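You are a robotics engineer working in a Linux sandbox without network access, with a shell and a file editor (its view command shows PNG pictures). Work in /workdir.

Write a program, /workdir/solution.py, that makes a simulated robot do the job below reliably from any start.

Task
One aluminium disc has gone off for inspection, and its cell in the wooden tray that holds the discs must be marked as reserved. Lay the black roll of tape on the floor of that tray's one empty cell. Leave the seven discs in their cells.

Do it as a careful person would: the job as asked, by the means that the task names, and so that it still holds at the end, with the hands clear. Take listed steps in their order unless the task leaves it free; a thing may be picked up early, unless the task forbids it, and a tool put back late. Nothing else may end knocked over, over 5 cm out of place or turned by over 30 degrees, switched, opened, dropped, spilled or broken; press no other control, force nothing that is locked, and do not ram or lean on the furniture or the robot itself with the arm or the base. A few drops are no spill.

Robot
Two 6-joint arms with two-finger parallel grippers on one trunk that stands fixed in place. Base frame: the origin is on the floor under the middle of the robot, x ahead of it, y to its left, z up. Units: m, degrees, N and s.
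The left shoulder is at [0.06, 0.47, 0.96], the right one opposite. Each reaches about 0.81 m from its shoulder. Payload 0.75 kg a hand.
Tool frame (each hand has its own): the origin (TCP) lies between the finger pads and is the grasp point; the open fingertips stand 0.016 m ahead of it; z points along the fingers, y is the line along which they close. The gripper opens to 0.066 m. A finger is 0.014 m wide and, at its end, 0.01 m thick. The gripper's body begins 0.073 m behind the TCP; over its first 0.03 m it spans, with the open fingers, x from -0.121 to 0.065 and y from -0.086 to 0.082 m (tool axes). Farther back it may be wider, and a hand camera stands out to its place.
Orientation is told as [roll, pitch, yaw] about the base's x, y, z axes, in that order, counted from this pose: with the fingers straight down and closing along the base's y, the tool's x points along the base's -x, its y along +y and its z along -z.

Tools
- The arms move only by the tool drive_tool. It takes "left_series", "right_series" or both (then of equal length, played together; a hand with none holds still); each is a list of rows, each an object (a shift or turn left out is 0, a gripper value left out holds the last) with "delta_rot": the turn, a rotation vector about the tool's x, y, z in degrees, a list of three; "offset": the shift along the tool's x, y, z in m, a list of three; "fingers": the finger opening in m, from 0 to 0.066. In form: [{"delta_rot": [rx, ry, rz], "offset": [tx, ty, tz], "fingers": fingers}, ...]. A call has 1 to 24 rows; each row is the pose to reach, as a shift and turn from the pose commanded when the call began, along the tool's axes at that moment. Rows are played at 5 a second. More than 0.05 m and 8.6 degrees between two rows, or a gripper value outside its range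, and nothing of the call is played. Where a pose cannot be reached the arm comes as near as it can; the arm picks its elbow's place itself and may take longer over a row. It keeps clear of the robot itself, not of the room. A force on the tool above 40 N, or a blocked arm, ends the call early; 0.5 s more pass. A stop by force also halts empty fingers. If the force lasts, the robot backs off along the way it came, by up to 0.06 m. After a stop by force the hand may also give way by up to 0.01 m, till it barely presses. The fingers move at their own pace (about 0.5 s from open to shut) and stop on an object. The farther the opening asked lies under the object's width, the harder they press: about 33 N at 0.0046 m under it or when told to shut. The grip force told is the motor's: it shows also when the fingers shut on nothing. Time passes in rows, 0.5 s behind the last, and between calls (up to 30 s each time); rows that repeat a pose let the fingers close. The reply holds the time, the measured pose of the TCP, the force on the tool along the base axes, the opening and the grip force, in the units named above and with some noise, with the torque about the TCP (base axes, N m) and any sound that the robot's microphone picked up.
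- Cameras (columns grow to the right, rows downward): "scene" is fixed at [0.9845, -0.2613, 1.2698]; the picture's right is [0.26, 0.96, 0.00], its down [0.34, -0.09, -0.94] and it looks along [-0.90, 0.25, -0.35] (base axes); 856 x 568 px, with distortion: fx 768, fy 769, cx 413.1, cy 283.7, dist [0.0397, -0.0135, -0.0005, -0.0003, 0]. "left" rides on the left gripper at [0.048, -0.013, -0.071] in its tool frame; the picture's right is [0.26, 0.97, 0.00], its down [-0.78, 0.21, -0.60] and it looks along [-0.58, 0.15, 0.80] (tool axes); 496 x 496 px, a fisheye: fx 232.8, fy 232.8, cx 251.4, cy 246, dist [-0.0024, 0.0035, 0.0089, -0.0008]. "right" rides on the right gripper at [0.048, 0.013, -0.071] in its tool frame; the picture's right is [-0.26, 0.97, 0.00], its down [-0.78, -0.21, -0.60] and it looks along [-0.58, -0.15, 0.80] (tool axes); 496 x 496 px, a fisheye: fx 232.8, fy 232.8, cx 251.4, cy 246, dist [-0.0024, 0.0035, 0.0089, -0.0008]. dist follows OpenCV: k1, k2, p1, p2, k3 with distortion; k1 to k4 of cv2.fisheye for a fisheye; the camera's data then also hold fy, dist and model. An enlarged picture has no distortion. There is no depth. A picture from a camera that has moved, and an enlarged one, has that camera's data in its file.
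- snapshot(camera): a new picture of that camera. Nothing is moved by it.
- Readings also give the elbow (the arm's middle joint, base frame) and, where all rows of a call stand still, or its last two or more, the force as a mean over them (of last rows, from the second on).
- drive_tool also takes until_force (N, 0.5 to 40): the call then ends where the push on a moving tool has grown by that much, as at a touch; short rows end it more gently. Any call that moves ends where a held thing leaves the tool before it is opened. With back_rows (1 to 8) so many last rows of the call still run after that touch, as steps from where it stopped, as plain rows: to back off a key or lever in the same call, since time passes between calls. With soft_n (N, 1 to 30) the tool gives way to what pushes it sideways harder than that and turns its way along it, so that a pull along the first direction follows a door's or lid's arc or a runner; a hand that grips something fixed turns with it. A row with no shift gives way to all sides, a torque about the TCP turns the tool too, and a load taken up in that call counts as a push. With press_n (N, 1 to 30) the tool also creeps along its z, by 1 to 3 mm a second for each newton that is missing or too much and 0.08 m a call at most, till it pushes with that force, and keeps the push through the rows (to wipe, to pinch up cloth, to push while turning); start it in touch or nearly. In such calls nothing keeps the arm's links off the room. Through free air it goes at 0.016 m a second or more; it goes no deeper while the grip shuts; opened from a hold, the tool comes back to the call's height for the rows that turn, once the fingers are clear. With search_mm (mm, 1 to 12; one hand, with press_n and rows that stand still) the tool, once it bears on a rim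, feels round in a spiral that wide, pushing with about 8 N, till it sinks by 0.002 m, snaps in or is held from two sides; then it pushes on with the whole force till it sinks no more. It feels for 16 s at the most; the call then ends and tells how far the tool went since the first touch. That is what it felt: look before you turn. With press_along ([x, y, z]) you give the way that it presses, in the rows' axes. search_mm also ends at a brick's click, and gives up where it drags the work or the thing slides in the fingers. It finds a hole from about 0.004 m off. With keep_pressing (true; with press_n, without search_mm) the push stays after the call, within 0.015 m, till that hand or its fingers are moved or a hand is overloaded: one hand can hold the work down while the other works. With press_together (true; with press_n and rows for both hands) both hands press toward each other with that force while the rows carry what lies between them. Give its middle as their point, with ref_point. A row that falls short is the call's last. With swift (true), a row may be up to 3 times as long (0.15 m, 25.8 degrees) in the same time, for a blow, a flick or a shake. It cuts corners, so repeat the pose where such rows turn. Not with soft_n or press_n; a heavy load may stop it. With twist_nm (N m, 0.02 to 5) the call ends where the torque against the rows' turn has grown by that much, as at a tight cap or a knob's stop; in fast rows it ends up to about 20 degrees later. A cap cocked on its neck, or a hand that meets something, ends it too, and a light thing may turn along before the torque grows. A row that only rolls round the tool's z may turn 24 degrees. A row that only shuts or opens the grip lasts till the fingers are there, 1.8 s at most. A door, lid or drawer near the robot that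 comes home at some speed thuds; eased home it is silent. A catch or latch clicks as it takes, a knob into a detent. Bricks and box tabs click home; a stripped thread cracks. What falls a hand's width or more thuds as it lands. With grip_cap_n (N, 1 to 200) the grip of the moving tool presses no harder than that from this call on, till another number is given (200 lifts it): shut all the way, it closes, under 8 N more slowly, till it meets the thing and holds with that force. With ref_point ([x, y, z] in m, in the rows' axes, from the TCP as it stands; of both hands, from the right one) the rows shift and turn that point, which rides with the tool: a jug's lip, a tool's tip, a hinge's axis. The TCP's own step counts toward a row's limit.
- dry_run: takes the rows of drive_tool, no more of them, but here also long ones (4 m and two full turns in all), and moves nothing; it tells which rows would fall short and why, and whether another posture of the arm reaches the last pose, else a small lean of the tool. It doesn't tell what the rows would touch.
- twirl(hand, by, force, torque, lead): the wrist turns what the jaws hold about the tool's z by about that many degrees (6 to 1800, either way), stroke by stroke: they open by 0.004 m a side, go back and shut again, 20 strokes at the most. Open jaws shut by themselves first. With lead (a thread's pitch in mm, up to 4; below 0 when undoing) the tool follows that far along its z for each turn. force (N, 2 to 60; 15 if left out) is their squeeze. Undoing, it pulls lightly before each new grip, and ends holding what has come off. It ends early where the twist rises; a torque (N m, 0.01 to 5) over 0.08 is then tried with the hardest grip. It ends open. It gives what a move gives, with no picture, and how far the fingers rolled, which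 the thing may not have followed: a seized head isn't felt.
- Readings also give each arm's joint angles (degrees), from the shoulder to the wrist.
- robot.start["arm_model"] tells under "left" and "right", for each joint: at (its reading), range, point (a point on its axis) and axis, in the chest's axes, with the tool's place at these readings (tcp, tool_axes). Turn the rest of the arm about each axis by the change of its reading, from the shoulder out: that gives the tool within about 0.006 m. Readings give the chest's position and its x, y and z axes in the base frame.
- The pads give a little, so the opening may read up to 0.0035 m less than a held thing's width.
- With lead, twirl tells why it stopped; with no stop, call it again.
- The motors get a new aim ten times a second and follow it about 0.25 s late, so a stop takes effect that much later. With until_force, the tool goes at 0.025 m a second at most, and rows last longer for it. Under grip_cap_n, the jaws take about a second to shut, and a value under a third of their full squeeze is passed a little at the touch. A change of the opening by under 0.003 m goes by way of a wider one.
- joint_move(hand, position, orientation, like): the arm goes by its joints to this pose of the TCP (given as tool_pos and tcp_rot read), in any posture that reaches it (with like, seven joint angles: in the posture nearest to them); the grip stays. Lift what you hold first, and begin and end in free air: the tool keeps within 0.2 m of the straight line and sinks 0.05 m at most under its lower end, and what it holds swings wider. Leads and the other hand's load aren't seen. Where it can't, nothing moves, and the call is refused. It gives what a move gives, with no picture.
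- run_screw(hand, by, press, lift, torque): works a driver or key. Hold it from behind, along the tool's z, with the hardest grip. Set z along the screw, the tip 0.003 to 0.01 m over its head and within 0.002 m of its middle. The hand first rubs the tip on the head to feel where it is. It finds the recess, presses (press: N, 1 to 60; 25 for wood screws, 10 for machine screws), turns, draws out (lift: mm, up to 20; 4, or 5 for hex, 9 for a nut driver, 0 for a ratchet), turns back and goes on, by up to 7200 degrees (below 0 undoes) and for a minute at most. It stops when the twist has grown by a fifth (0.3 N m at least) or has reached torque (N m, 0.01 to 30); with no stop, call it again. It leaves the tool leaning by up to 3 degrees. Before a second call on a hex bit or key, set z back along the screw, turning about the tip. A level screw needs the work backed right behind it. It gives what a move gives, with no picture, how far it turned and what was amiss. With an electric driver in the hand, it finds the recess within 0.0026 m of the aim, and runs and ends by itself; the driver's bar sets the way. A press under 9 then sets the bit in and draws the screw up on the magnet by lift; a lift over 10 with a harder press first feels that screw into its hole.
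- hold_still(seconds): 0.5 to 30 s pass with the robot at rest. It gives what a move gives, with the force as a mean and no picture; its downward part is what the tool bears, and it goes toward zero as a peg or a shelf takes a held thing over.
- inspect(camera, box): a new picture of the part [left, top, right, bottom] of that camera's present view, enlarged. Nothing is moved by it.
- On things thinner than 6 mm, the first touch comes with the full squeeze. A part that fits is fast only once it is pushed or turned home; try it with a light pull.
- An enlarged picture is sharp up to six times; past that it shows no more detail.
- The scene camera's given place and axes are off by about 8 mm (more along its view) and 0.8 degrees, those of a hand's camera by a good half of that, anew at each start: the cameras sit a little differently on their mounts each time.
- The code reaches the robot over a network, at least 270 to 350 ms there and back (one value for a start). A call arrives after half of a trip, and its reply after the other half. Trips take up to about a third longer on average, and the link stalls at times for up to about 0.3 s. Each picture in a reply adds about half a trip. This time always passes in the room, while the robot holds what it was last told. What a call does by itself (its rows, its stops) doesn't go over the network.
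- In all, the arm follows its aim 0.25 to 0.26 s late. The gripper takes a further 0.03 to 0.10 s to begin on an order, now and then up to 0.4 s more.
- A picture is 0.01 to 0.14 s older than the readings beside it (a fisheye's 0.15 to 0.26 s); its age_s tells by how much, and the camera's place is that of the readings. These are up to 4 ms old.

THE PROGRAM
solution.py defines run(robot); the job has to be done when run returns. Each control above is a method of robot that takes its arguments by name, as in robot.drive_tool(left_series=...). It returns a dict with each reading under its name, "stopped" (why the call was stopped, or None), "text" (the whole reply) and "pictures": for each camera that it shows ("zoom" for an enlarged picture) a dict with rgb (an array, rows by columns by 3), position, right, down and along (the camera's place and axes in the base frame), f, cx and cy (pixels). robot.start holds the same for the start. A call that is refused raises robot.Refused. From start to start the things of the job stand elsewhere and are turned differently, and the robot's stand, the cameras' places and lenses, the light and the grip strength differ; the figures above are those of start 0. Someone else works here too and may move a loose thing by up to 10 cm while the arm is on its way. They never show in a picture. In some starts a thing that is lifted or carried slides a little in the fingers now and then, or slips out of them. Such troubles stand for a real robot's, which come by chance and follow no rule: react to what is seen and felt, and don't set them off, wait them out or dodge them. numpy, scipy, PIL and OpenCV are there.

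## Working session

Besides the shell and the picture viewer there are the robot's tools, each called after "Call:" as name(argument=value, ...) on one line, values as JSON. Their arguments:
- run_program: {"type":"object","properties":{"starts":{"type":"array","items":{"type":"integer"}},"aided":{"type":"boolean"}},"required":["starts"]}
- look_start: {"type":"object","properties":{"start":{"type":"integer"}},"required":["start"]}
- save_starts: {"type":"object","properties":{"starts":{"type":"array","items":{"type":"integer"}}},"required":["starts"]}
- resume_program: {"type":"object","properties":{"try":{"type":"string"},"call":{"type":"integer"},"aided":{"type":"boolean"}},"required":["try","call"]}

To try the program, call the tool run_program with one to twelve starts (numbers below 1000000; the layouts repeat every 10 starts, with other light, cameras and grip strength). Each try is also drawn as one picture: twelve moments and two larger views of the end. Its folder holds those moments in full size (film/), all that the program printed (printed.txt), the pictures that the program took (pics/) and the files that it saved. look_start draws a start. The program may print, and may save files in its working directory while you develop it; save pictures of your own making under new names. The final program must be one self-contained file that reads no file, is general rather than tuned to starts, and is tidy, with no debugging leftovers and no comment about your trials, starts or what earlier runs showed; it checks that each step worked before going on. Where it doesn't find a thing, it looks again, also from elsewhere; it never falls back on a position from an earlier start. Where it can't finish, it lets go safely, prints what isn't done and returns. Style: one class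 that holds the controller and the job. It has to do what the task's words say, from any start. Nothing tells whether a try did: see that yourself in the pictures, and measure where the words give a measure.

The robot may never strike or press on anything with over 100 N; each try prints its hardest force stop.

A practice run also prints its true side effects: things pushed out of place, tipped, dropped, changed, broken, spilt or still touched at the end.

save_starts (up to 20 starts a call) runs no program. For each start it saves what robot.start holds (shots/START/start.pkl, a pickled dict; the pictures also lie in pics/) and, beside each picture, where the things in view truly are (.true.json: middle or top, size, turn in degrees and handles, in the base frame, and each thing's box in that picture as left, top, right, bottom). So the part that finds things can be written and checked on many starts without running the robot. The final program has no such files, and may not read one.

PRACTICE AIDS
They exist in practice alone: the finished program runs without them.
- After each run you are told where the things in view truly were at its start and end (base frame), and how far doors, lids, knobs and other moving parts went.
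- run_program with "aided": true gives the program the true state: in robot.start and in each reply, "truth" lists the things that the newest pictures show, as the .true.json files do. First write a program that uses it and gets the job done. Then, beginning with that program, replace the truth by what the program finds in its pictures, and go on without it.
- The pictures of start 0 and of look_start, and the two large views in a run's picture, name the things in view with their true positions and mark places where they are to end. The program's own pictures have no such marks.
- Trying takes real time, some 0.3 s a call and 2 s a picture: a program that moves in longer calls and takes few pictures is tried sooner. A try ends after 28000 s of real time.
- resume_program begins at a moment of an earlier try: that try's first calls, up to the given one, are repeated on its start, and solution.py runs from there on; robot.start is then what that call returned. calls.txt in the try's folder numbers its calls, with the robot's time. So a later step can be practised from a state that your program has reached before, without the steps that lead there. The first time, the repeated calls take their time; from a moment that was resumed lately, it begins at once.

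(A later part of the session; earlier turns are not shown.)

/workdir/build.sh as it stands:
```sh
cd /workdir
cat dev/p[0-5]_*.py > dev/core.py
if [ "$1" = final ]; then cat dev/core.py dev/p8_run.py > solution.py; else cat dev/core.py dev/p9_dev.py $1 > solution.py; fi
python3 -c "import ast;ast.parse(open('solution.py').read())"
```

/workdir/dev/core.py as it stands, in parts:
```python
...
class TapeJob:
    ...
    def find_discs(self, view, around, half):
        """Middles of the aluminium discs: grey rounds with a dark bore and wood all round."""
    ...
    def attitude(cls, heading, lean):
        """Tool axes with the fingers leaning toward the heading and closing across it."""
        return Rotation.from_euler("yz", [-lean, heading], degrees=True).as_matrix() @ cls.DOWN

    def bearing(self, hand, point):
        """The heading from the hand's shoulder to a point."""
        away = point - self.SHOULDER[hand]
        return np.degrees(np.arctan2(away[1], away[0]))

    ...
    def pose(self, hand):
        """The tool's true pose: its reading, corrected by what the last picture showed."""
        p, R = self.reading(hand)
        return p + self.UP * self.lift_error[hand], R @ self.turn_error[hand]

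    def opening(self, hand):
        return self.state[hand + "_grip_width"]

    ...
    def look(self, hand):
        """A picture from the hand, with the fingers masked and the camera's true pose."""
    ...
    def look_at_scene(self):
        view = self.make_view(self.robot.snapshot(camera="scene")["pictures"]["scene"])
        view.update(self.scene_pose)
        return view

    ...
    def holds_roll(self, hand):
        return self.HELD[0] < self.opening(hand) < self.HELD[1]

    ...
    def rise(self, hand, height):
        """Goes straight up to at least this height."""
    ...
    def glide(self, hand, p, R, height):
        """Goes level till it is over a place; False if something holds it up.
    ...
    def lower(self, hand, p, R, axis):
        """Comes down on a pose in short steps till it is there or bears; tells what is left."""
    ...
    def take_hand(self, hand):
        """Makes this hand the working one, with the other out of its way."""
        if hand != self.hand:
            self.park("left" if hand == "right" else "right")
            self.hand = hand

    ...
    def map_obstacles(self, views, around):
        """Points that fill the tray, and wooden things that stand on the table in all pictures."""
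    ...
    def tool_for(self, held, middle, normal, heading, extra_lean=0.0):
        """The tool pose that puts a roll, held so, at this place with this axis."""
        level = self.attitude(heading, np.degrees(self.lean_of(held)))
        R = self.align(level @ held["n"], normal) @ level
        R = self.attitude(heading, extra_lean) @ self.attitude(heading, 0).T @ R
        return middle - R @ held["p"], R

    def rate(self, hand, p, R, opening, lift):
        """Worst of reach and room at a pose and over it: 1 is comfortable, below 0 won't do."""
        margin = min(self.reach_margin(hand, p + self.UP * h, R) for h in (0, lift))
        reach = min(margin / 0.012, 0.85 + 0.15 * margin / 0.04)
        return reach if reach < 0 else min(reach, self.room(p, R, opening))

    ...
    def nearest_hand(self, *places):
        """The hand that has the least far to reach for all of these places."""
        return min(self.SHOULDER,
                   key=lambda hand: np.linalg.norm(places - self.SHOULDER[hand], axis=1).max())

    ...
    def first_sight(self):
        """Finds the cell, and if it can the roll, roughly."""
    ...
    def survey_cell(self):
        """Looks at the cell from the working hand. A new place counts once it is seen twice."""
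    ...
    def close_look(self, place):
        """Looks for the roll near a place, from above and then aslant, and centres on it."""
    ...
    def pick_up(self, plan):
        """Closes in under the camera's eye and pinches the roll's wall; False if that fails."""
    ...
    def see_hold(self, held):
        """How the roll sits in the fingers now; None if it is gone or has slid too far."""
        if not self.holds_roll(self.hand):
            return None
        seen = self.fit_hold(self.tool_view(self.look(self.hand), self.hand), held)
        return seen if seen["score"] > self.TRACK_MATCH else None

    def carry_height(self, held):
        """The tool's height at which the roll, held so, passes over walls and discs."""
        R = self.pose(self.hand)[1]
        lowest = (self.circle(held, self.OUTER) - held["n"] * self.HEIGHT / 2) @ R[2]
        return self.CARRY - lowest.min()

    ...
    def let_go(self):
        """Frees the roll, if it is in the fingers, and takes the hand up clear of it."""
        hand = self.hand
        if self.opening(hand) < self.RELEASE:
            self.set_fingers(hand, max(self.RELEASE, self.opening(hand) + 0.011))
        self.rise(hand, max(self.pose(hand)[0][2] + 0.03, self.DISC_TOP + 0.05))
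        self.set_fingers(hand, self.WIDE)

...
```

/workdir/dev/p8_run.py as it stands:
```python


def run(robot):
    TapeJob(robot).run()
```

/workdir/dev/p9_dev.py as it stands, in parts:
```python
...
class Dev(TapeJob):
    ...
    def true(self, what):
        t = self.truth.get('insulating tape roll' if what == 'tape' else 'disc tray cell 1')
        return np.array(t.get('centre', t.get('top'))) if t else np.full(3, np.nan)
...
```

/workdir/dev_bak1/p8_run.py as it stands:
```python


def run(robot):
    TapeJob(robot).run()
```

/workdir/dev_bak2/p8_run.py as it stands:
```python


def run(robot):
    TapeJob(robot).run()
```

View /workdir/runs/026_start225/film.png

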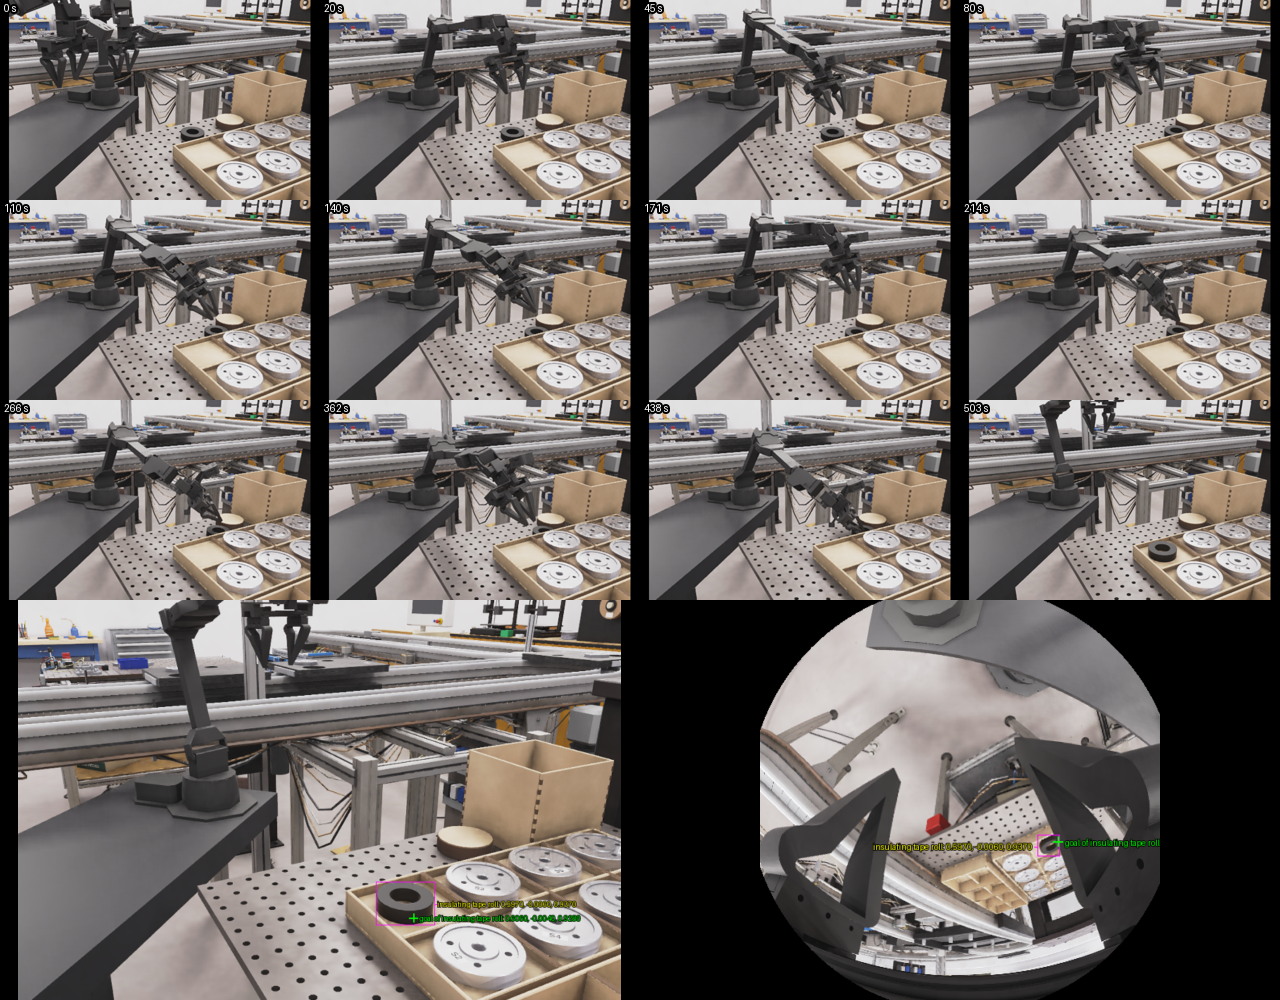

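```bash
cd /workdir; cat > dev/t_grasps.py <<'E'
import glob,re,sys
for f in sorted(glob.glob('runs/*/log.txt')):
    if sys.argv[1:] and not any(f[5:].startswith(a) for a in sys.argv[1:]): continue
    L=open(f).read().splitlines(); out=[]
    for i,l in enumerate(L):
        if l.startswith('PLAN') and 'lean' in l: lean=re.search(r"'lean', ([-\d.]+)",l).group(1); hand=l[7]
        if l.startswith('LOWER'): left=l.split()[-1]
        if l.startswith('PICK True'):
            hold=''; res=''
            for m in L[i+1:]:
                if m.startswith('HOLD') and not hold: hold=m[5:75]
                if m.startswith('LAY'): res=m[4:]; break
            print(f[5:-8],hand,'lean',lean,'left',left,'w',l.split()[-1],'|',res,'|',hold)
E
python3 dev/t_grasps.py 008 009 010 011 012 018 026
```

```text
008_start10 r lean -0.0 left -0.5 w 0.0179 | False 0.0178 | [ -0.1 -26.8  15.2] was [  1.8 -24.5  12. ] lean -0.6 side -2.0 sc 0.7
008_start10 r lean -0.0 left -0.4 w 0.0173 | True 0.0171 | [  0.  -26.5  10.6] was [  1.8 -24.5  12. ] lean 0.1 side -1.0 sc 0.74
008_start12 r lean -0.0 left -0.8 w 0.0178 | False 0.0178 | None 0.0178
008_start12 r lean -0.0 left 0.1 w 0.0177 | False 0.0177 | None 0.0177
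008_start12 r lean 5.0 left -1.1 w 0.0175 | False 0.0178 | [  0.9 -26.4  12.6] was [  2.6 -24.5  12.7] lean 6.5 side -1.7 sc 0.79
008_start12 r lean 5.0 left -0.3 w 0.0175 | False 0.0175 | [  1.4 -26.6  13.8] was [  2.6 -24.5  12.7] lean -4.6 side 19.0 sc 0.5
008_start12 r lean 5.0 left 0.4 w 0.0176 | False 0.0175 | None 0.0175
008_start12 r lean 5.0 left -1.9 w 0.0178 | False 0.0178 | [ -0.  -26.9  10.2] was [  2.6 -24.5  12.7] lean 5.3 side -2.5 sc 0.7 
008_start12 r lean 5.0 left -0.8 w 0.0169 | False 0.0169 | None 0.0169
008_start12 r lean 5.0 left -0.6 w 0.0169 | False 0.0168 | None 0.0168
008_start12 r lean 5.0 left -0.3 w 0.0169 | False 0.0169 | [  1.3 -26.8  17.4] was [  2.6 -24.5  12.7] lean -5.0 side 15.9 sc 0.5
008_start12 r lean 5.0 left -2.6 w 0.0169 | False 0.0168 | None 0.0168
008_start13 r lean 10.0 left -0.6 w 0.0179 | False 0.0179 | [ 0.4 26.3 12.8] was [ 3.4 24.5 13.2] lean 10.6 side 0.0 sc 0.78 err [
008_start13 r lean 10.0 left -4.8 w 0.0171 | False 0.0171 | [ 0.6 26.3  9.4] was [ 3.4 24.5 13.2] lean 10.9 side 1.4 sc 0.75 err [
008_start13 r lean 10.0 left 0.4 w 0.0179 | False 0.0179 | [ 0.8 26.7 13.2] was [ 3.4 24.5 13.2] lean 8.0 side -0.5 sc 0.79 err [
008_start13 r lean 10.0 left 0.9 w 0.0177 | False 0.0177 | [ 0.3 26.5 13.1] was [ 3.4 24.5 13.2] lean 7.1 side 0.8 sc 0.72 err [-
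008_start13 r lean 10.0 left -0.5 w 0.0182 | False 0.018 | [ 0.9 27.  13.8] was [ 3.4 24.5 13.2] lean 10.8 side -1.0 sc 0.77 err 
008_start13 r lean 10.0 left 0.8 w 0.0178 | False 0.0178 | [ 0.4 27.  14.8] was [ 3.4 24.5 13.2] lean 10.6 side 0.8 sc 0.8 err [-
008_start13 r lean 15.0 left -1.0 w 0.0178 | False 0.018 | [ 0.6 26.3 13.1] was [ 4.1 24.5 13.6] lean 15.6 side 1.5 sc 0.8 err [-
008_start13 r lean 15.0 left 0.9 w 0.017 | False 0.017 | [ 1.1 26.3 15.3] was [ 4.1 24.5 13.6] lean 15.2 side -0.9 sc 0.74 err 
008_start13 r lean 15.0 left -0.8 w 0.0179 | False 0.0179 | [ 1.4 26.8 13.8] was [ 4.1 24.5 13.6] lean 15.6 side 0.4 sc 0.75 err [
008_start13 r lean 15.0 left 0.7 w 0.0181 | False 0.0181 | [ 0.8 27.2 15.2] was [ 4.1 24.5 13.6] lean 16.3 side 0.1 sc 0.77 err [
008_start14 r lean 40.0 left -1.1 w 0.0192 | False 0.0192 | None 0.0192
008_start14 r lean 45.0 left -0.3 w 0.0196 | False 0.0 | None 0.0
008_start14 r lean 50.0 left -3.3 w 0.0213 | True 0.0199 | [  4.7 -24.9  12.2] was [  9.2 -24.5  11.4] lean 43.6 side -2.0 sc 0.5
008_start16 r lean 25.0 left 0.5 w 0.0184 | True 0.0183 | [ 2.2 26.9 15.7] was [ 5.5 24.5 14. ] lean 25.1 side -0.2 sc 0.72 err 
008_start17 r lean 15.0 left 0.2 w 0.0179 | False 0.0 | None 0.0
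008_start17 r lean 15.0 left -0.2 w 0.0179 | False 0.0179 | [ 1.  27.  13.7] was [ 4.1 24.5 13.6] lean 16.1 side 0.5 sc 0.76 err [
008_start17 r lean 15.0 left -0.4 w 0.0186 | False 0.0179 | [ 0.8 27.1 14.3] was [ 4.1 24.5 13.6] lean 9.7 side -2.3 sc 0.76 err [
008_start17 r lean 15.0 left -1.1 w 0.0178 | True 0.0177 | [ 0.7 26.7 13.8] was [ 4.1 24.5 13.6] lean 14.8 side 0.0 sc 0.69 err [
008_start18 r lean 10.0 left 0.3 w 0.0176 | False 0.0176 | [ 0.1 26.2 12.9] was [ 3.4 24.5 13.2] lean 11.0 side 0.0 sc 0.73 err [
008_start18 r lean 10.0 left 0.9 w 0.0178 | False 0.0179 | [ 0.5 26.6 14.2] was [ 3.4 24.5 13.2] lean 12.3 side 0.0 sc 0.76 err [
008_start18 r lean 10.0 left 0.9 w 0.018 | False 0.018 | [-0.4 26.8 14.5] was [ 3.4 24.5 13.2] lean 10.9 side -0.0 sc 0.75 err 
008_start18 r lean 10.0 left 0.0 w 0.0181 | False 0.0181 | [ 0.3 26.8 18.6] was [ 3.4 24.5 13.2] lean 13.0 side 0.7 sc 0.59 err [
008_start18 r lean 10.0 left -0.4 w 0.0181 | False 0.0177 | [ 0.8 26.  17.5] was [ 3.4 24.5 13.2] lean -7.0 side 5.3 sc 0.57 err [
008_start18 r lean 10.0 left 1.0 w 0.018 | False 0.018 | [ 0.1 26.3 12.4] was [ 3.4 24.5 13.2] lean 9.2 side -6.4 sc 0.69 err [
008_start18 r lean 10.0 left -0.8 w 0.0173 | False 0.0173 | [ 0.3 26.5 10.7] was [ 3.4 24.5 13.2] lean 7.7 side -2.6 sc 0.71 err [
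008_start18 r lean 10.0 left -4.3 w 0.0176 | False 0.0178 | [-0.  26.5  9. ] was [ 3.4 24.5 13.2] lean 10.9 side -0.2 sc 0.79 err 
008_start18 r lean 10.0 left 0.3 w 0.0174 | True 0.0175 | [ 1.1 26.2 11.8] was [ 3.4 24.5 13.2] lean 10.8 side -3.8 sc 0.71 err 
008_start19 l lean -0.0 left -0.0 w 0.0167 | True 0.0164 | [  0.6 -26.   12. ] was [  1.8 -24.5  12. ] lean -0.8 side -0.6 sc 0.8
008_start19 l lean -0.0 left 0.9 w 0.0179 | True 0.0178 | [  1.2 -26.4  12.7] was [  1.8 -24.5  12. ] lean -0.0 side 0.4 sc 0.87
009_start11 r lean 35.0 left -1.2 w 0.019 | True 0.019 | [ 4.6 25.5 13.2] was [ 6.6 24.5 13.9] lean 36.8 side -0.8 sc 0.8 err [
009_start12 r lean -0.0 left -1.0 w 0.0178 | True 0.0177 | [ -0.4 -28.6  15.2] was [  1.8 -24.5  12. ] lean 1.6 side 2.4 sc 0.64 
009_start13 r lean 10.0 left -0.4 w 0.0173 | True 0.0171 | [ 0.2 26.4 13.6] was [ 3.4 24.5 13.2] lean 9.6 side -0.3 sc 0.77 err [
009_start14 r lean 40.0 left -5.3 w 0.0211 | True 0.0207 | [ 3.9 25.5 14.9] was [ 7.3 24.5 13.5] lean 44.9 side 1.3 sc 0.47 err [
009_start15 l lean 50.0 left -2.2 w 0.0195 | True 0.0198 | [ 6.3 25.9 15.3] was [ 9.2 24.5 11.4] lean 52.8 side 1.0 sc 0.46 err [
009_start18 r lean 10.0 left -1.2 w 0.018 | True 0.0179 | [  0.7 -27.1  12.2] was [  3.4 -24.5  13.2] lean 9.8 side -0.5 sc 0.78
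010_start20 r lean 15.0 left -0.1 w 0.0183 | True 0.0183 | [  0.6 -26.7  15.5] was [  4.1 -24.5  13.6] lean 13.3 side 0.1 sc 0.84
010_start21 r lean 30.0 left 0.9 w 0.0185 | True 0.0184 | [ 3.5 26.1 15.3] was [ 6.  24.5 14. ] lean 31.2 side -0.1 sc 0.72 err 
010_start24 l lean 50.0 left -1.4 w 0.0199 | False 0.0201 | None 0.0201
010_start24 l lean 50.0 left -1.8 w 0.0206 | True 0.0197 | [  5.3 -25.4  13.7] was [  9.2 -24.5  11.4] lean 46.3 side -1.6 sc 0.6
010_start26 r lean 25.0 left -1.0 w 0.0184 | True 0.0181 | [ 2.5 26.4 13.5] was [ 5.5 24.5 14. ] lean 25.6 side -0.1 sc 0.88 err 
010_start27 r lean 30.0 left -1.6 w 0.0191 | True 0.019 | [ 2.4 26.1 13.7] was [ 6.  24.5 14. ] lean 31.7 side -1.4 sc 0.87 err 
010_start29 l lean 10.0 left 0.7 w 0.0177 | False 0.0001 | None 0.0001
010_start29 l lean -0.0 left -2.2 w 0.0167 | True 0.0166 | [ 1.1 25.8  8.5] was [ 1.8 24.5 12. ] lean 1.8 side 1.4 sc 0.82 err [-
011_start22 r lean 10.0 left 0.2 w 0.0178 | True 0.0176 | [  0.6 -26.1  13.5] was [  3.4 -24.5  13.2] lean 9.5 side -0.8 sc 0.8 
011_start22 r lean 5.0 left -1.1 w 0.0179 | True 0.0176 | [ 0.6 27.  12.3] was [ 2.6 24.5 12.7] lean 2.4 side 0.7 sc 0.79 err [-
011_start23 r lean 35.0 left -1.2 w 0.0188 | True 0.0176 | [ 3.7 25.4 14.8] was [ 6.6 24.5 13.9] lean 37.0 side 0.9 sc 0.72 err [
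011_start23 r lean 15.0 left 0.5 w 0.0176 | True 0.0176 | [ 1.2 26.5 14.4] was [ 4.1 24.5 13.6] lean 16.7 side 0.4 sc 0.81 err [
011_start28 r lean 20.0 left -2.0 w 0.0183 | True 0.0182 | [  1.5 -26.5  12. ] was [  4.9 -24.5  13.8] lean 19.9 side -0.1 sc 0.7
011_start28 r lean 25.0 left 0.8 w 0.0183 | True 0.0182 | [ 2.1 26.5 15.9] was [ 5.5 24.5 14. ] lean 23.8 side 0.7 sc 0.79 err [
011_start30 r lean 5.0 left -2.1 w 0.0177 | True 0.0178 | [ 0.2 26.7 14. ] was [ 2.6 24.5 12.7] lean 1.8 side -0.7 sc 0.86 err [
011_start30 r lean 15.0 left -1.1 w 0.0178 | True 0.0178 | [ 1.  26.6 13.8] was [ 4.1 24.5 13.6] lean 15.4 side 0.7 sc 0.85 err [
011_start36 r lean 30.0 left -1.2 w 0.019 | True 0.0181 | [ 3.  26.3 13.7] was [ 6.  24.5 14. ] lean 30.2 side -0.6 sc 0.84 err 
011_start36 r lean 30.0 left -0.4 w 0.0182 | True 0.0181 | [  3.7 -25.4  15.7] was [  6.  -24.5  14. ] lean 30.6 side -1.3 sc 0.8
011_start39 l lean -0.0 left -1.6 w 0.0177 | True 0.0176 | [  0.1 -26.4  18. ] was [  1.8 -24.5  12. ] lean -1.0 side 0.1 sc 0.88
011_start39 l lean -0.0 left 0.3 w 0.0177 | True 0.0176 | [ 0.2 26.2 15.5] was [ 1.8 24.5 12. ] lean -1.0 side -0.3 sc 0.85 err 
012_start32 r lean 40.0 left -0.3 w 0.0186 | False 0.0 | None 0.0
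012_start32 r lean 15.0 left -1.7 w 0.0181 | False 0.0177 | [  0.7 -26.4  13.1] was [  4.1 -24.5  13.6] lean 15.1 side 0.3 sc 0.86
012_start32 r lean 20.0 left -0.7 w 0.0183 | True 0.0181 | [ 1.5 26.5 14.7] was [ 4.9 24.5 13.8] lean 20.4 side -0.9 sc 0.79 err 
012_start37 r lean 25.0 left -1.2 w 0.0186 | True 0.0188 | [ 2.4 26.4 13.5] was [ 5.5 24.5 14. ] lean 25.7 side -1.0 sc 0.87 err 
018_start40 r lean -0.0 left -1.1 w 0.0176 | True 0.0174 | [ 0.8 27.  13.7] was [ 1.8 24.5 12. ] lean -1.2 side -1.0 sc 0.8 err [
018_start41 r lean 35.0 left -0.3 w 0.0188 | True 0.0185 | [ 4.  26.3 14.4] was [ 6.6 24.5 13.9] lean 34.0 side 0.5 sc 0.77 err [
018_start42 r lean 10.0 left 0.6 w 0.0176 | True 0.0175 | [  1.1 -26.6  13.3] was [  3.4 -24.5  13.2] lean 9.6 side 0.5 sc 0.71 
018_start43 r lean 35.0 left -1.9 w 0.0189 | False 0.0 | None 0.0
018_start43 r lean 45.0 left -0.8 w 0.0192 | True 0.0191 | [  5.7 -25.4  13.7] was [  8.2 -24.5  12.7] lean 45.4 side 0.7 sc 0.7 
018_start44 l lean 45.0 left -2.5 w 0.0197 | True 0.0192 | [ 5.1 25.3 13.3] was [ 8.2 24.5 12.7] lean 42.9 side 0.0 sc 0.64 err [
018_start45 l lean 50.0 left -1.4 w 0.0199 | True 0.0191 | [  6.2 -25.1  11.4] was [  9.2 -24.5  11.4] lean 48.2 side 0.3 sc 0.68
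018_start46 r lean 30.0 left -1.2 w 0.0189 | True 0.0186 | [ 3.  26.1 14.2] was [ 6.  24.5 14. ] lean 30.1 side -0.1 sc 0.78 err 
018_start47 r lean 20.0 left -4.4 w 0.0187 | True 0.0186 | [ 0.4 26.1 10.3] was [ 4.9 24.5 13.8] lean 19.1 side 0.6 sc 0.77 err [
018_start48 r lean 20.0 left -1.4 w 0.0188 | True 0.0184 | [  1.9 -26.2  13.9] was [  4.9 -24.5  13.8] lean 21.1 side -0.5 sc 0.8
018_start49 l lean -0.0 left 0.2 w 0.0166 | True 0.0165 | [  0.4 -26.1  11.7] was [  1.8 -24.5  12. ] lean 1.4 side 0.1 sc 0.82 
026_start219 l lean -0.0 left 0.8 w 0.0166 | True 0.0165 | [  0.5 -26.1  18.2] was [  1.8 -24.5  12. ] lean -0.8 side 0.2 sc 0.79
026_start224 r lean 40.0 left 0.7 w 0.0193 | True 0.0191 | [ 4.3 26.2 17.3] was [ 7.3 24.5 13.5] lean 41.0 side -0.4 sc 0.72 err 
026_start225 l lean 45.0 left -1.5 w 0.0197 | False 0.0 | None 0.0
026_start225 l lean 50.0 left -1.7 w 0.0196 | False 0.0 | [ 5.4 25.8 13.1] was [ 9.2 24.5 11.4] lean 48.2 side -0.5 sc 0.68 err 
026_start225 l lean 45.0 left -0.9 w 0.0196 | False 0.0001 | None 0.0001
026_start225 l lean 45.0 left -0.2 w 0.0186 | False 0.0 | [  5.6 -25.6  16.1] was [  8.2 -24.5  12.7] lean 40.6 side 0.3 sc 0.79
026_start225 l lean 50.0 left -7.4 w 0.0231 | True 0.0216 | [  3.  -24.7   7.2] was [  9.2 -24.5  11.4] lean 46.6 side 0.7 sc 0.57
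026_start245 l lean 50.0 left -2.4 w 0.0203 | True 0.0201 | [  5.8 -24.5  10.2] was [  9.2 -24.5  11.4] lean 48.8 side -1.0 sc 0.6
026_start254 r lean 40.0 left 0.9 w 0.019 | True 0.0188 | [ 4.6 26.4 16.4] was [ 7.3 24.5 13.5] lean 40.6 side -0.0 sc 0.73 err 
```

```bash
cd /workdir; cp -r dev dev_bak3; cat > dev/x_grasp.py <<'E'

def x_job(self):
    self.first_sight(); self.take_hand('left')
    survey = self.survey_cell(); scene = self.look_at_scene()
    self.scene_discs = self.find_discs(scene, self.cell["p"], 0.3)
    home = self.last_seen = self.true('tape')
    ahead = -self.attitude(self.bearing('left', home), 0)[:, 0]
    home = np.r_[(home - 0.03 * ahead)[:2], self.TABLE]
    out = []
    for k, lean in enumerate([25, 45, 25, 45, 25, 45, 25, 45, 25, 45]):
        self.look('left'); roll, view = self.close_look(self.true('tape'))
        if not roll: break
        if k == 0: self.map_obstacles([scene, survey, view], roll['p'])
        b = self.bearing('left', roll['p'])
        opts = [(self.rate('left', *self.tool_for(self.hold(lean, s), roll['p'], roll['n'], b + sw), self.PINCH, 0.05) - .001 * abs(sw), s, sw) for s in (1, -1) for sw in range(-45, 46, 15)]
        _, s, sw = max(opts)
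        plan = dict(roll=roll, held=self.hold(lean, s), heading=b + sw)
        ok = self.pick_up(plan); w = [self.opening('left')]
        print('FORCE', self.state['left_finger_force'])
        if ok:
            self.rise('left', self.carry_height(plan['held'])); w.append(self.opening('left'))
            h = self.see_hold(plan['held'])
            p, R = self.tool_for(plan['held'], home + self.UP * self.HEIGHT / 2, self.UP, b)
            z = self.pose('left')[0][2]
            for aside in (-0.07, 0):
                if self.holds_roll('left'):
                    self.glide('left', p + [0, aside, 0], R, z); w.append(self.opening('left'))
            if self.holds_roll('left'):
                self.see_hold(plan['held']); self.lower('left', p, R, self.UP)
        out.append((lean, ok, w)); print('TIP', out[-1])
        self.let_go()
    return None
Dev.do_job = x_job
E
sh build.sh dev/x_grasp.py
```

```text
(no output)
```

Call:
run_program(starts=[225,245], aided=true)

```text
start 225: the program ran to its end; ended at 640 s after 407 calls; force stops 0; side effects: none; picture: runs/027_start225/film.png
truly, at the start (base frame, m): insulating tape roll middle [0.546, 0.13, 0.909], turned 1.0 degrees; disc tray cell 1 top [0.606, -0.004, 0.928], turned -45.0 degrees; plywood disc middle [0.646, 0.25, 0.912], turned -45.0 degrees; aluminium disc middle [0.687, 0.078, 0.937], turned -5.0 degrees
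truly, at the end (base frame, m): insulating tape roll middle [0.53, 0.138, 0.909], turned 148.0 degrees; disc tray cell 1 top [0.606, -0.003, 0.928], turned -45.0 degrees
PICK True 0.0185 | TIP (25, True, [0.0185, 0.0185, 0.0002]) | PICK True 0.0188 | TIP (45, True, [0.0188, 0.0001]) | PICK False 0.0394 | TIP (25, False, [0.0394]) | PICK True 0.0199 | TIP (45, True, [0.0199, 0.0]) | PICK False 0.0001 | TIP (25, False, [0.0001]) | PICK True 0.0221 | TIP (45, True, [0.0221, 0.0221, 0.022, 0.022]) | PICK False 0.0395 | TIP (25, False, [0.0395]) | PICK True 0.0193 | TIP (45, True, [0.0193, 0.0191, 0.0191, 0.0191]) | PICK True 0.0183 | TIP (25, True, [0.0183, 0.0183, 0.0183, 0.0183]) | PICK True 0.0188 | TIP (45, True, [0.0188, 0.0]) | Done: the roll of tape lies on the floor of the empty cell.

start 245: the program ran to its end; ended at 756 s after 519 calls; force stops 0; side effects: none; picture: runs/027_start245/film.png
truly, at the start (base frame, m): insulating tape roll middle [0.546, 0.13, 0.909], turned 1.0 degrees; disc tray cell 1 top [0.606, -0.004, 0.928], turned -45.0 degrees; aluminium disc middle [0.689, -0.087, 0.937], turned -45.0 degrees
truly, at the end (base frame, m): insulating tape roll middle [0.537, 0.122, 0.909], turned -49.0 degrees; disc tray cell 1 top [0.606, -0.004, 0.928], turned -45.0 degrees
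PICK False 0.04 | TIP (25, False, [0.04]) | PICK True 0.019 | TIP (45, True, [0.019, 0.0191, 0.0191, 0.0191]) | PICK True 0.0187 | TIP (25, True, [0.0187, 0.0187, 0.0187, 0.0187]) | PICK True 0.0199 | TIP (45, True, [0.0199, 0.0192, 0.0191, 0.0191]) | PICK True 0.0185 | TIP (25, True, [0.0185, 0.0185, 0.0185, 0.0184]) | PICK True 0.0192 | TIP (45, True, [0.0192, 0.019, 0.019, 0.0183]) | PICK True 0.0186 | TIP (25, True, [0.0186, 0.0186, 0.0181, 0.0181]) | PICK True 0.0196 | TIP (45, True, [0.0196, 0.0001]) | PICK True 0.0178 | TIP (25, True, [0.0178, 0.0173, 0.0173, 0.0173]) | PICK True 0.0193 | TIP (45, True, [0.0193, 0.0002]) | Done: the roll of tape lies on the floor of the empty cell.
```

```bash
cd /workdir; for s in 225 245; do echo == $s; grep -E '^(FORCE|HOLD|TIP|PICK|TRACK|LOWER)' runs/027_start$s/log.txt | cut -c1-130 | grep -v -E '^LOWER left -?[0-2]\.' ; done
```

```text
== 225
LOWER left -5.8
TRACK [0.6 4.3 0.5] 0.78
LOWER left -4.2
TRACK [0.5 3.6 0.5] 0.76
PICK True 0.0185
FORCE 32.4
HOLD [ 2.5 26.5 14.6] was [ 5.5 24.5 14. ] lean 24.7 side 0.4 sc 0.73 err [ 2.3  4.3 -1.1] tilt 0.8
TIP (25, True, [0.0185, 0.0185, 0.0002])
TRACK [ 3.3  6.8 -0.6] 0.76
TRACK [ 3.7  6.6 -0.9] 0.74
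PICK True 0.0188
FORCE 33.0
HOLD None 0.0001
TIP (45, True, [0.0188, 0.0001])
TRACK [ 4.1  7.8 -0.1] 0.82
TRACK [0.2 7.9 2.1] 0.76
LOWER left 11.2
PICK False 0.0394
FORCE 0.1
TIP (25, False, [0.0394])
TRACK [2.7 5.9 0. ] 0.75
TRACK [ 3.5  5.7 -0.6] 0.75
PICK True 0.0199
FORCE 33.1
HOLD None 0.0
TIP (45, True, [0.0199, 0.0])
TRACK [ 2.7  6.4 -0.6] 0.73
TRACK [ 2.7  6.5 -0.5] 0.73
LOWER left 4.9
PICK False 0.0001
FORCE 26.1
TIP (25, False, [0.0001])
TRACK [3.1 5.6 0.5] 0.76
TRACK [3.4 5.8 0.5] 0.76
LOWER left -6.4
PICK True 0.0221
FORCE 33.4
HOLD [ 3.8 24.9  8.9] was [ 8.2 24.5 12.7] lean 44.1 side 0.1 sc 0.74 err [ 5.7  5.4 -1.1] tilt 0.5
HOLD [ 3.6 24.9  9.2] was [ 8.2 24.5 12.7] lean 43.7 side -0.4 sc 0.73 err [ 2.4  0.  -0.8] tilt 2.1
TIP (45, True, [0.0221, 0.0221, 0.022, 0.022])
TRACK [65.2 71.2  0.5] 0.14
PICK False 0.0395
FORCE 0.1
TIP (25, False, [0.0395])
TRACK [3.2 3.5 0.5] 0.81
TRACK [3.3 3.4 0.5] 0.76
PICK True 0.0193
FORCE 32.5
HOLD [ 5.9 26.3 15.2] was [ 8.2 24.5 12.7] lean 44.7 side -0.6 sc 0.76 err [ 4.9  3.  -1.3] tilt 0.8
HOLD [ 6.1 26.2 14.9] was [ 8.2 24.5 12.7] lean 44.9 side -0.2 sc 0.78 err [ 2.3  1.4 -1.3] tilt 0.8
TIP (45, True, [0.0193, 0.0191, 0.0191, 0.0191])
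TRACK [0.6 3.7 0.5] 0.83
TRACK [0.5 3.4 0.5] 0.83
PICK True 0.0183
FORCE 33.3
HOLD [ 1.6 25.3 15. ] was [ 5.5 24.5 14. ] lean 24.7 side -0.5 sc 0.76 err [ 1.8  3.1 -0.7] tilt 0.7
HOLD [ 1.7 25.6 15.4] was [ 5.5 24.5 14. ] lean 25.1 side -0.5 sc 0.75 err [ 2.2  3.3 -0.9] tilt 0.5
TIP (25, True, [0.0183, 0.0183, 0.0183, 0.0183])
TRACK [2.1 2.9 0.5] 0.77
TRACK [2.2 3.3 0.5] 0.74
PICK True 0.0188
FORCE 33.2
HOLD None 0.0
TIP (45, True, [0.0188, 0.0])
== 245
TRACK [0.9 5.1 0.5] 0.8
LOWER left -5.7
TRACK [94.9 49.9  0.5] 0.18
PICK False 0.04
FORCE 0.1
TIP (25, False, [0.04])
TRACK [3.7 4.6 0.5] 0.81
TRACK [4.1 4.9 0.5] 0.78
PICK True 0.019
FORCE 32.5
HOLD [ 5.1 25.3 13.9] was [ 8.2 24.5 12.7] lean 44.3 side -0.5 sc 0.79 err [ 3.7  3.2 -0.5] tilt 0.8
HOLD [ 5.2 25.3 13.9] was [ 8.2 24.5 12.7] lean 44.3 side -0.4 sc 0.79 err [2.4 1.2 0.4] tilt 1.2
TIP (45, True, [0.019, 0.0191, 0.0191, 0.0191])
TRACK [1.3 4.2 0.5] 0.85
TRACK [1.3 3.6 0.5] 0.84
PICK True 0.0187
FORCE 33.0
HOLD [ 2.8 25.6 13.6] was [ 5.5 24.5 14. ] lean 25.5 side -0.8 sc 0.82 err [ 1.7  3.3 -0.8] tilt 0.5
HOLD [ 2.6 25.9 14.4] was [ 5.5 24.5 14. ] lean 25.8 side 0.4 sc 0.81 err [ 2.   4.  -0.5] tilt 1.0
TIP (25, True, [0.0187, 0.0187, 0.0187, 0.0187])
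TRACK [2.7 3.9 0.5] 0.81
TRACK [2.8 3.9 0.5] 0.8
PICK True 0.0199
FORCE 33.3
HOLD [ 5.8 25.5 12.6] was [ 8.2 24.5 12.7] lean 44.1 side -0.2 sc 0.73 err [ 3.1  3.4 -0.1] tilt 1.2
HOLD [ 5.7 25.6 12.9] was [ 8.2 24.5 12.7] lean 44.0 side -0.5 sc 0.75 err [3.7 3.  0. ] tilt 1.2
TIP (45, True, [0.0199, 0.0192, 0.0191, 0.0191])
TRACK [1.1 5.2 0.5] 0.85
TRACK [0.9 4.9 0.5] 0.83
PICK True 0.0185
FORCE 33.5
HOLD [ 2.2 25.8 13.6] was [ 5.5 24.5 14. ] lean 24.8 side 0.2 sc 0.78 err [ 1.7  3.3 -0.4] tilt 0.7
HOLD [ 2.4 26.1 13.7] was [ 5.5 24.5 14. ] lean 25.2 side 0.7 sc 0.81 err [2.2 3.4 0.1] tilt 0.9
TIP (25, True, [0.0185, 0.0185, 0.0185, 0.0184])
TRACK [3.3 4.  0.5] 0.82
TRACK [3.3 3.9 0.5] 0.78
PICK True 0.0192
FORCE 32.7
HOLD [ 6.2 25.9 14.6] was [ 8.2 24.5 12.7] lean 44.6 side 0.1 sc 0.72 err [ 3.8  3.  -0.6] tilt 0.7
HOLD [ 5.7 26.2 15.9] was [ 8.2 24.5 12.7] lean 40.7 side 0.1 sc 0.74 err [ 4.5  3.5 -0. ] tilt 4.4
TIP (45, True, [0.0192, 0.019, 0.019, 0.0183])
TRACK [1.7 4.8 0.5] 0.83
TRACK [1.7 4.8 0.5] 0.83
PICK True 0.0186
FORCE 33.0
HOLD [ 2.7 25.6 13.6] was [ 5.5 24.5 14. ] lean 24.8 side -0.3 sc 0.81 err [1.1 3.2 0.6] tilt 0.2
HOLD [ 2.9 25.7 14.1] was [ 5.5 24.5 14. ] lean 23.7 side 0.3 sc 0.8 err [1.  3.7 0.5] tilt 1.3
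TIP (25, True, [0.0186, 0.0186, 0.0181, 0.0181])
TRACK [2.9 4.5 0.5] 0.79
TRACK [3.2 4.2 0.5] 0.75
PICK True 0.0196
FORCE 32.9
HOLD None 0.0001
TIP (45, True, [0.0196, 0.0001])
TRACK [1.9 4.2 0.5] 0.85
TRACK [2.  4.  0.5] 0.82
PICK True 0.0178
FORCE 33.2
HOLD [ 2.  25.9 16. ] was [ 5.5 24.5 14. ] lean 19.4 side 0.6 sc 0.74 err [ 2.   4.3 -0.3] tilt 5.8
HOLD [ 2.1 25.9 15.8] was [ 5.5 24.5 14. ] lean 19.9 side -0.1 sc 0.79 err [1.3 3.7 0.4] tilt 5.3
TIP (25, True, [0.0178, 0.0173, 0.0173, 0.0173])
TRACK [2.7 3.5 0.5] 0.8
TRACK [2.8 3.8 0.5] 0.77
PICK True 0.0193
FORCE 33.1
HOLD None 0.0002
TIP (45, True, [0.0193, 0.0002])
```

```bash
cd /workdir; cat > dev/x_grasp.py <<'E'

VARIANTS = [(45, 0.004, 200), (35, 0, 200), (45, 0, 12)]
def x_job(self):
    self.first_sight(); self.take_hand('left')
    survey = self.survey_cell(); scene = self.look_at_scene()
    self.scene_discs = self.find_discs(scene, self.cell["p"], 0.3)
    home = self.last_seen = self.true('tape')
    ahead = -self.attitude(self.bearing('left', home), 0)[:, 0]
    home = np.r_[(home - 0.04 * ahead)[:2], self.TABLE]
    out = []
    for k, (lean, deeper, cap) in enumerate(VARIANTS * 5):
        self.look('left'); roll, view = self.close_look(self.true('tape'))
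        if not roll: break
        if k == 0: self.map_obstacles([scene, survey, view], roll['p'])
        b = self.bearing('left', roll['p'])
        opts = [(self.rate('left', *self.tool_for(self.hold(lean, s), roll['p'], roll['n'], b + sw), self.PINCH, 0.05) - .001 * abs(sw), s, sw) for s in (1, -1) for sw in range(-45, 46, 15)]
        _, s, sw = max(opts)
        held = self.hold(lean, s)
        R0 = self.attitude(0, lean)
        held['p'] = held['p'] + R0.T @ [-0.5 * deeper, 0, deeper]
        plan = dict(roll=roll, held=held, heading=b + sw)
        self.state = self.robot.drive_tool(left_series=[dict(fingers=0.06)], grip_cap_n=cap)
        ok = self.pick_up(plan)
        self.state = self.robot.hold_still(seconds=1.0)
        w = [self.opening('left')]; ok = self.holds_roll('left')
        print('FORCE', self.state['left_finger_force'])
        if ok:
            self.rise('left', self.carry_height(plan['held'])); w.append(self.opening('left'))
            h = self.see_hold(plan['held'])
            p, R = self.tool_for(plan['held'], home + self.UP * self.HEIGHT / 2, self.UP, b)
            z = self.pose('left')[0][2]
            for aside in (-0.07, 0):
                if self.holds_roll('left'):
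                    self.glide('left', p + [0, aside, 0], R, z); w.append(self.opening('left'))
            if self.holds_roll('left'):
                self.see_hold(plan['held']); self.lower('left', p, R, self.UP)
        print('TIP', lean, deeper, cap, *[round(x * 1e4) for x in w])
        self.let_go()
    return None
Dev.do_job = x_job
def run(robot):
    import contextlib
    with open('log.txt', 'w', buffering=1) as f, contextlib.redirect_stdout(f):
        Dev(robot).run()
    print(' | '.join(sorted(l[4:] for l in open('log.txt').read().splitlines() if l.startswith('TIP'))))
E
sh build.sh dev/x_grasp.py
```

```text
(no output)
```

Call:
run_program(starts=[225,245], aided=true)

```text
start 225: the program ran to its end; ended at 1247 s after 803 calls; force stops 0; side effects: none; picture: runs/028_start225/film.png
truly, at the start (base frame, m): insulating tape roll middle [0.546, 0.13, 0.909], turned 1.0 degrees; disc tray cell 1 top [0.606, -0.004, 0.928], turned -45.0 degrees; plywood disc middle [0.646, 0.25, 0.912], turned -45.0 degrees; aluminium disc middle [0.687, 0.078, 0.937], turned -5.0 degrees
truly, at the end (base frame, m): insulating tape roll middle [0.512, 0.149, 0.909], turned -136.0 degrees; disc tray cell 1 top [0.606, -0.004, 0.928], turned -45.0 degrees
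35 0 200 180 0 | 35 0 200 183 186 186 186 | 35 0 200 184 184 184 184 | 35 0 200 188 0 | 35 0 200 194 194 194 188 | 45 0 12 198 1 | 45 0 12 200 199 200 192 | 45 0 12 203 1 | 45 0 12 204 201 200 200 | 45 0 12 204 202 202 202 | 45 0.004 200 205 1 | 45 0.004 200 206 204 203 203 | 45 0.004 200 217 204 203 205 | 45 0.004 200 218 212 213 213 | 45 0.004 200 218 217 217 217

start 245: the program ran to its end; ended at 1181 s after 795 calls; force stops 0; side effects: none; picture: runs/028_start245/film.png
truly, at the start (base frame, m): insulating tape roll middle [0.546, 0.13, 0.909], turned 1.0 degrees; disc tray cell 1 top [0.606, -0.004, 0.928], turned -45.0 degrees; aluminium disc middle [0.689, -0.087, 0.937], turned -45.0 degrees
truly, at the end (base frame, m): insulating tape roll middle [0.506, 0.149, 0.909], turned -175.0 degrees; disc tray cell 1 top [0.606, -0.004, 0.928], turned -45.0 degrees
35 0 200 179 179 178 178 | 35 0 200 181 181 181 181 | 35 0 200 186 186 186 186 | 35 0 200 189 0 | 35 0 200 190 187 187 187 | 45 0 12 201 200 194 191 | 45 0 12 204 202 202 202 | 45 0 12 204 203 203 203 | 45 0 12 207 0 | 45 0 12 212 208 208 208 | 45 0.004 200 202 202 202 201 | 45 0.004 200 203 0 | 45 0.004 200 204 0 | 45 0.004 200 212 207 207 206 | 45 0.004 200 216 0
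```

```bash
cd /workdir; python3 - <<'E'
s=open('dev/x_grasp.py').read()
s=s.replace("self.first_sight(); self.take_hand('left')","self.first_sight(); H = self.nearest_hand(self.true('tape'), self.cell['p']); self.take_hand(H)\n    VARIANTS = [(10, 0, 200)] * 2 + [(15, 0, 200)] if H == 'left' else [(45, 0, 200)] * 3")
s=s.replace("'left', ","H, ").replace("('left')","(H)").replace("left_series=[dict(fingers=0.06)]","**{H + '_series': [dict(fingers=0.06)]}").replace("'left_finger_force'","H + '_finger_force'").replace("VARIANTS * 5","VARIANTS * 4")
s=s.replace("home - 0.04 * ahead","home - (0.04 if H == 'left' else 0) * ahead").replace("(-0.07, 0)","(-0.07 if H == 'left' else 0.07, 0)")
open('dev/x_grasp2.py','w').write(s)
E
sh build.sh dev/x_grasp2.py; for s in 13 18 16; do grep -m3 -E '^(PLAN|LOOK v00)' runs/00[89]_start$s/log.txt | cut -c1-200; done
```

```text
runs/008_start13/log.txt:LOOK v00 #4 right True tool [ 0.499 -0.132  1.099] E [1.3 2.6 0.8] dz -4.5 lens [-1.5  5.5 -1.2] 0.63 TAPE [0.383, -0.001, 0.909] 0
runs/008_start13/log.txt:PLAN ('right', 'sc', 0.93, 'lean', 10.0, 'side', 1.0, 'swing', 0, array([ 0.514, -0.093,  0.928])) cpu 2.6
runs/008_start13/log.txt:PLAN ('right', 'sc', 0.93, 'lean', 10.0, 'side', 1.0, 'swing', 0, array([ 0.515, -0.093,  0.928])) cpu 2.2
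runs/009_start13/log.txt:LOOK v00 #4 right True tool [ 0.499 -0.132  1.099] E [1.2 2.6 0.9] dz -4.5 lens [-1.5  5.5 -1.3] 0.62 TAPE [0.383, -0.001, 0.909] 0
runs/009_start13/log.txt:PLAN ('right', 'sc', 0.93, 'lean', 10.0, 'side', 1.0, 'swing', 0, array([ 0.514, -0.093,  0.928])) cpu 2.2
runs/008_start18/log.txt:LOOK v00 #4 right True tool [ 0.496 -0.131  1.104] E [-1.1  1.  -0.7] dz -0.2 lens [ 1.3  1.4 -7. ] 0.61 TAPE [0.269, -0.055, 0.909] 0
runs/008_start18/log.txt:PLAN ('right', 'sc', 0.93, 'lean', 10.0, 'side', 1.0, 'swing', 0, array([ 0.515, -0.092,  0.928])) cpu 2.3
runs/008_start18/log.txt:PLAN ('right', 'sc', 0.93, 'lean', 10.0, 'side', 1.0, 'swing', 0, array([ 0.515, -0.091,  0.928])) cpu 2.1
runs/009_start18/log.txt:LOOK v00 #4 right True tool [ 0.495 -0.13   1.104] E [-1.1  1.1 -0.8] dz 0.2 lens [ 1.3  1.3 -6.7] 0.61 TAPE [0.269, -0.055, 0.909] 0
runs/009_start18/log.txt:PLAN ('right', 'sc', 0.93, 'lean', 10.0, 'side', 1.0, 'swing', 0, array([ 0.515, -0.092,  0.928])) cpu 2.2
runs/009_start18/log.txt:PLAN ('right', 'sc', 0.91, 'lean', 10.0, 'side', -1.0, 'swing', 0, array([ 0.516, -0.091,  0.928])) cpu 2.0
LOOK v00 #4 right True tool [ 0.528 -0.16   1.105] E [-2.7 -2.5 -3.5] dz 6.6 lens [-6.4  0.9  1.9] 0.54 TAPE [0.477, -0.218, 0.909] 0
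PLAN ('right', 'sc', 0.88, 'lean', 25.0, 'side', 1.0, 'swing', 0, array([ 0.567, -0.118,  0.928])) cpu 2.9
PLAN ('right', 'sc', 0.88, 'lean', 25.0, 'side', 1.0, 'swing', 0, array([ 0.567, -0.118,  0.928])) cpu 2.3
```

Call:
run_program(starts=[225,245,13,18], aided=true)

```text
start 225: the program ran to its end; ended at 1128 s after 748 calls; force stops 0; side effects: none; picture: runs/029_start225/film.png
truly, at the start (base frame, m): insulating tape roll middle [0.546, 0.13, 0.909], turned 1.0 degrees; disc tray cell 1 top [0.606, -0.004, 0.928], turned -45.0 degrees; plywood disc middle [0.646, 0.25, 0.912], turned -45.0 degrees; aluminium disc middle [0.687, 0.078, 0.937], turned -5.0 degrees
truly, at the end (base frame, m): insulating tape roll middle [0.516, 0.15, 0.909], turned 86.0 degrees; disc tray cell 1 top [0.606, -0.004, 0.928], turned -45.0 degrees
10 0 200 175 175 175 175 | 10 0 200 177 171 168 164 | 10 0 200 178 178 178 178 | 10 0 200 179 177 176 177 | 10 0 200 179 181 179 175 | 10 0 200 180 183 183 183 | 10 0 200 182 181 181 181 | 10 0 200 183 183 177 177 | 15 0 200 178 178 178 168 | 15 0 200 179 170 164 163 | 15 0 200 179 179 179 179 | 15 0 200 185 185 185 181

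start 245: the program ran to its end; ended at 1010 s after 699 calls; force stops 0; side effects: none; picture: runs/029_start245/film.png
truly, at the start (base frame, m): insulating tape roll middle [0.546, 0.13, 0.909], turned 1.0 degrees; disc tray cell 1 top [0.606, -0.004, 0.928], turned -45.0 degrees; aluminium disc middle [0.689, -0.087, 0.937], turned -45.0 degrees
truly, at the end (base frame, m): insulating tape roll middle [0.515, 0.149, 0.909], turned 50.0 degrees; disc tray cell 1 top [0.606, -0.004, 0.928], turned -45.0 degrees
10 0 200 174 174 166 166 | 10 0 200 177 174 170 170 | 10 0 200 178 176 176 176 | 10 0 200 179 179 179 179 | 10 0 200 181 181 181 181 | 10 0 200 181 181 181 181 | 10 0 200 182 182 180 180 | 10 0 200 398 | 15 0 200 173 173 172 168 | 15 0 200 180 180 179 180 | 15 0 200 183 183 182 183 | 15 0 200 184 184 184 184

start 13: the program ran to its end; ended at 1048 s after 684 calls; force stops 0; side effects: none; picture: runs/029_start13/film.png
truly, at the start (base frame, m): insulating tape roll middle [0.383, -0.001, 0.909], turned -102.0 degrees; disc tray cell 1 top [0.516, -0.093, 0.928], turned -45.0 degrees; plywood disc middle [0.556, 0.161, 0.912], turned -45.0 degrees; aluminium disc middle [0.6, -0.177, 0.937], turned -45.0 degrees; aluminium disc middle [0.598, -0.012, 0.937], turned -5.0 degrees; aluminium disc middle [0.681, -0.095, 0.937], turned -5.0 degrees; aluminium disc middle [0.679, 0.069, 0.937], turned 35.0 degrees
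truly, at the end (base frame, m): insulating tape roll middle [0.387, -0.003, 0.909], turned -82.0 degrees; disc tray cell 1 top [0.516, -0.093, 0.928], turned -45.0 degrees
45 0 200 191 190 190 190 | 45 0 200 193 188 188 188 | 45 0 200 193 190 190 190 | 45 0 200 193 192 192 184 | 45 0 200 194 195 195 194 | 45 0 200 195 197 197 197 | 45 0 200 196 190 189 191 | 45 0 200 198 195 195 191 | 45 0 200 201 195 195 195 | 45 0 200 203 194 194 193 | 45 0 200 205 198 198 198 | 45 0 200 398

start 18: the program ran to its end; ended at 1094 s after 685 calls; force stops 0; side effects: none; picture: runs/029_start18/film.png
truly, at the start (base frame, m): insulating tape roll middle [0.269, -0.055, 0.909], turned 54.0 degrees; disc tray cell 1 top [0.518, -0.092, 0.928], turned -45.0 degrees; aluminium disc middle [0.601, -0.175, 0.937], turned -45.0 degrees; plywood disc middle [0.558, 0.162, 0.912], turned -45.0 degrees; aluminium disc middle [0.599, -0.011, 0.937], turned -5.0 degrees; aluminium disc middle [0.682, -0.094, 0.937], turned -5.0 degrees; aluminium disc middle [0.68, 0.071, 0.937], turned 35.0 degrees; disc tray middle [0.682, -0.011, 0.92], turned -45.0 degrees; plywood box middle [0.668, 0.264, 0.975], turned -45.0 degrees
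truly, at the end (base frame, m): insulating tape roll middle [0.271, -0.054, 0.909], turned 6.0 degrees; disc tray cell 1 top [0.518, -0.092, 0.928], turned -45.0 degrees
45 0 200 185 185 185 185 | 45 0 200 186 186 186 186 | 45 0 200 188 191 191 190 | 45 0 200 189 189 189 189 | 45 0 200 191 190 190 190 | 45 0 200 192 192 192 192 | 45 0 200 193 192 191 192 | 45 0 200 193 193 193 193 | 45 0 200 193 193 193 195 | 45 0 200 194 193 193 193 | 45 0 200 195 197 193 190 | 45 0 200 196 196 196 196
```

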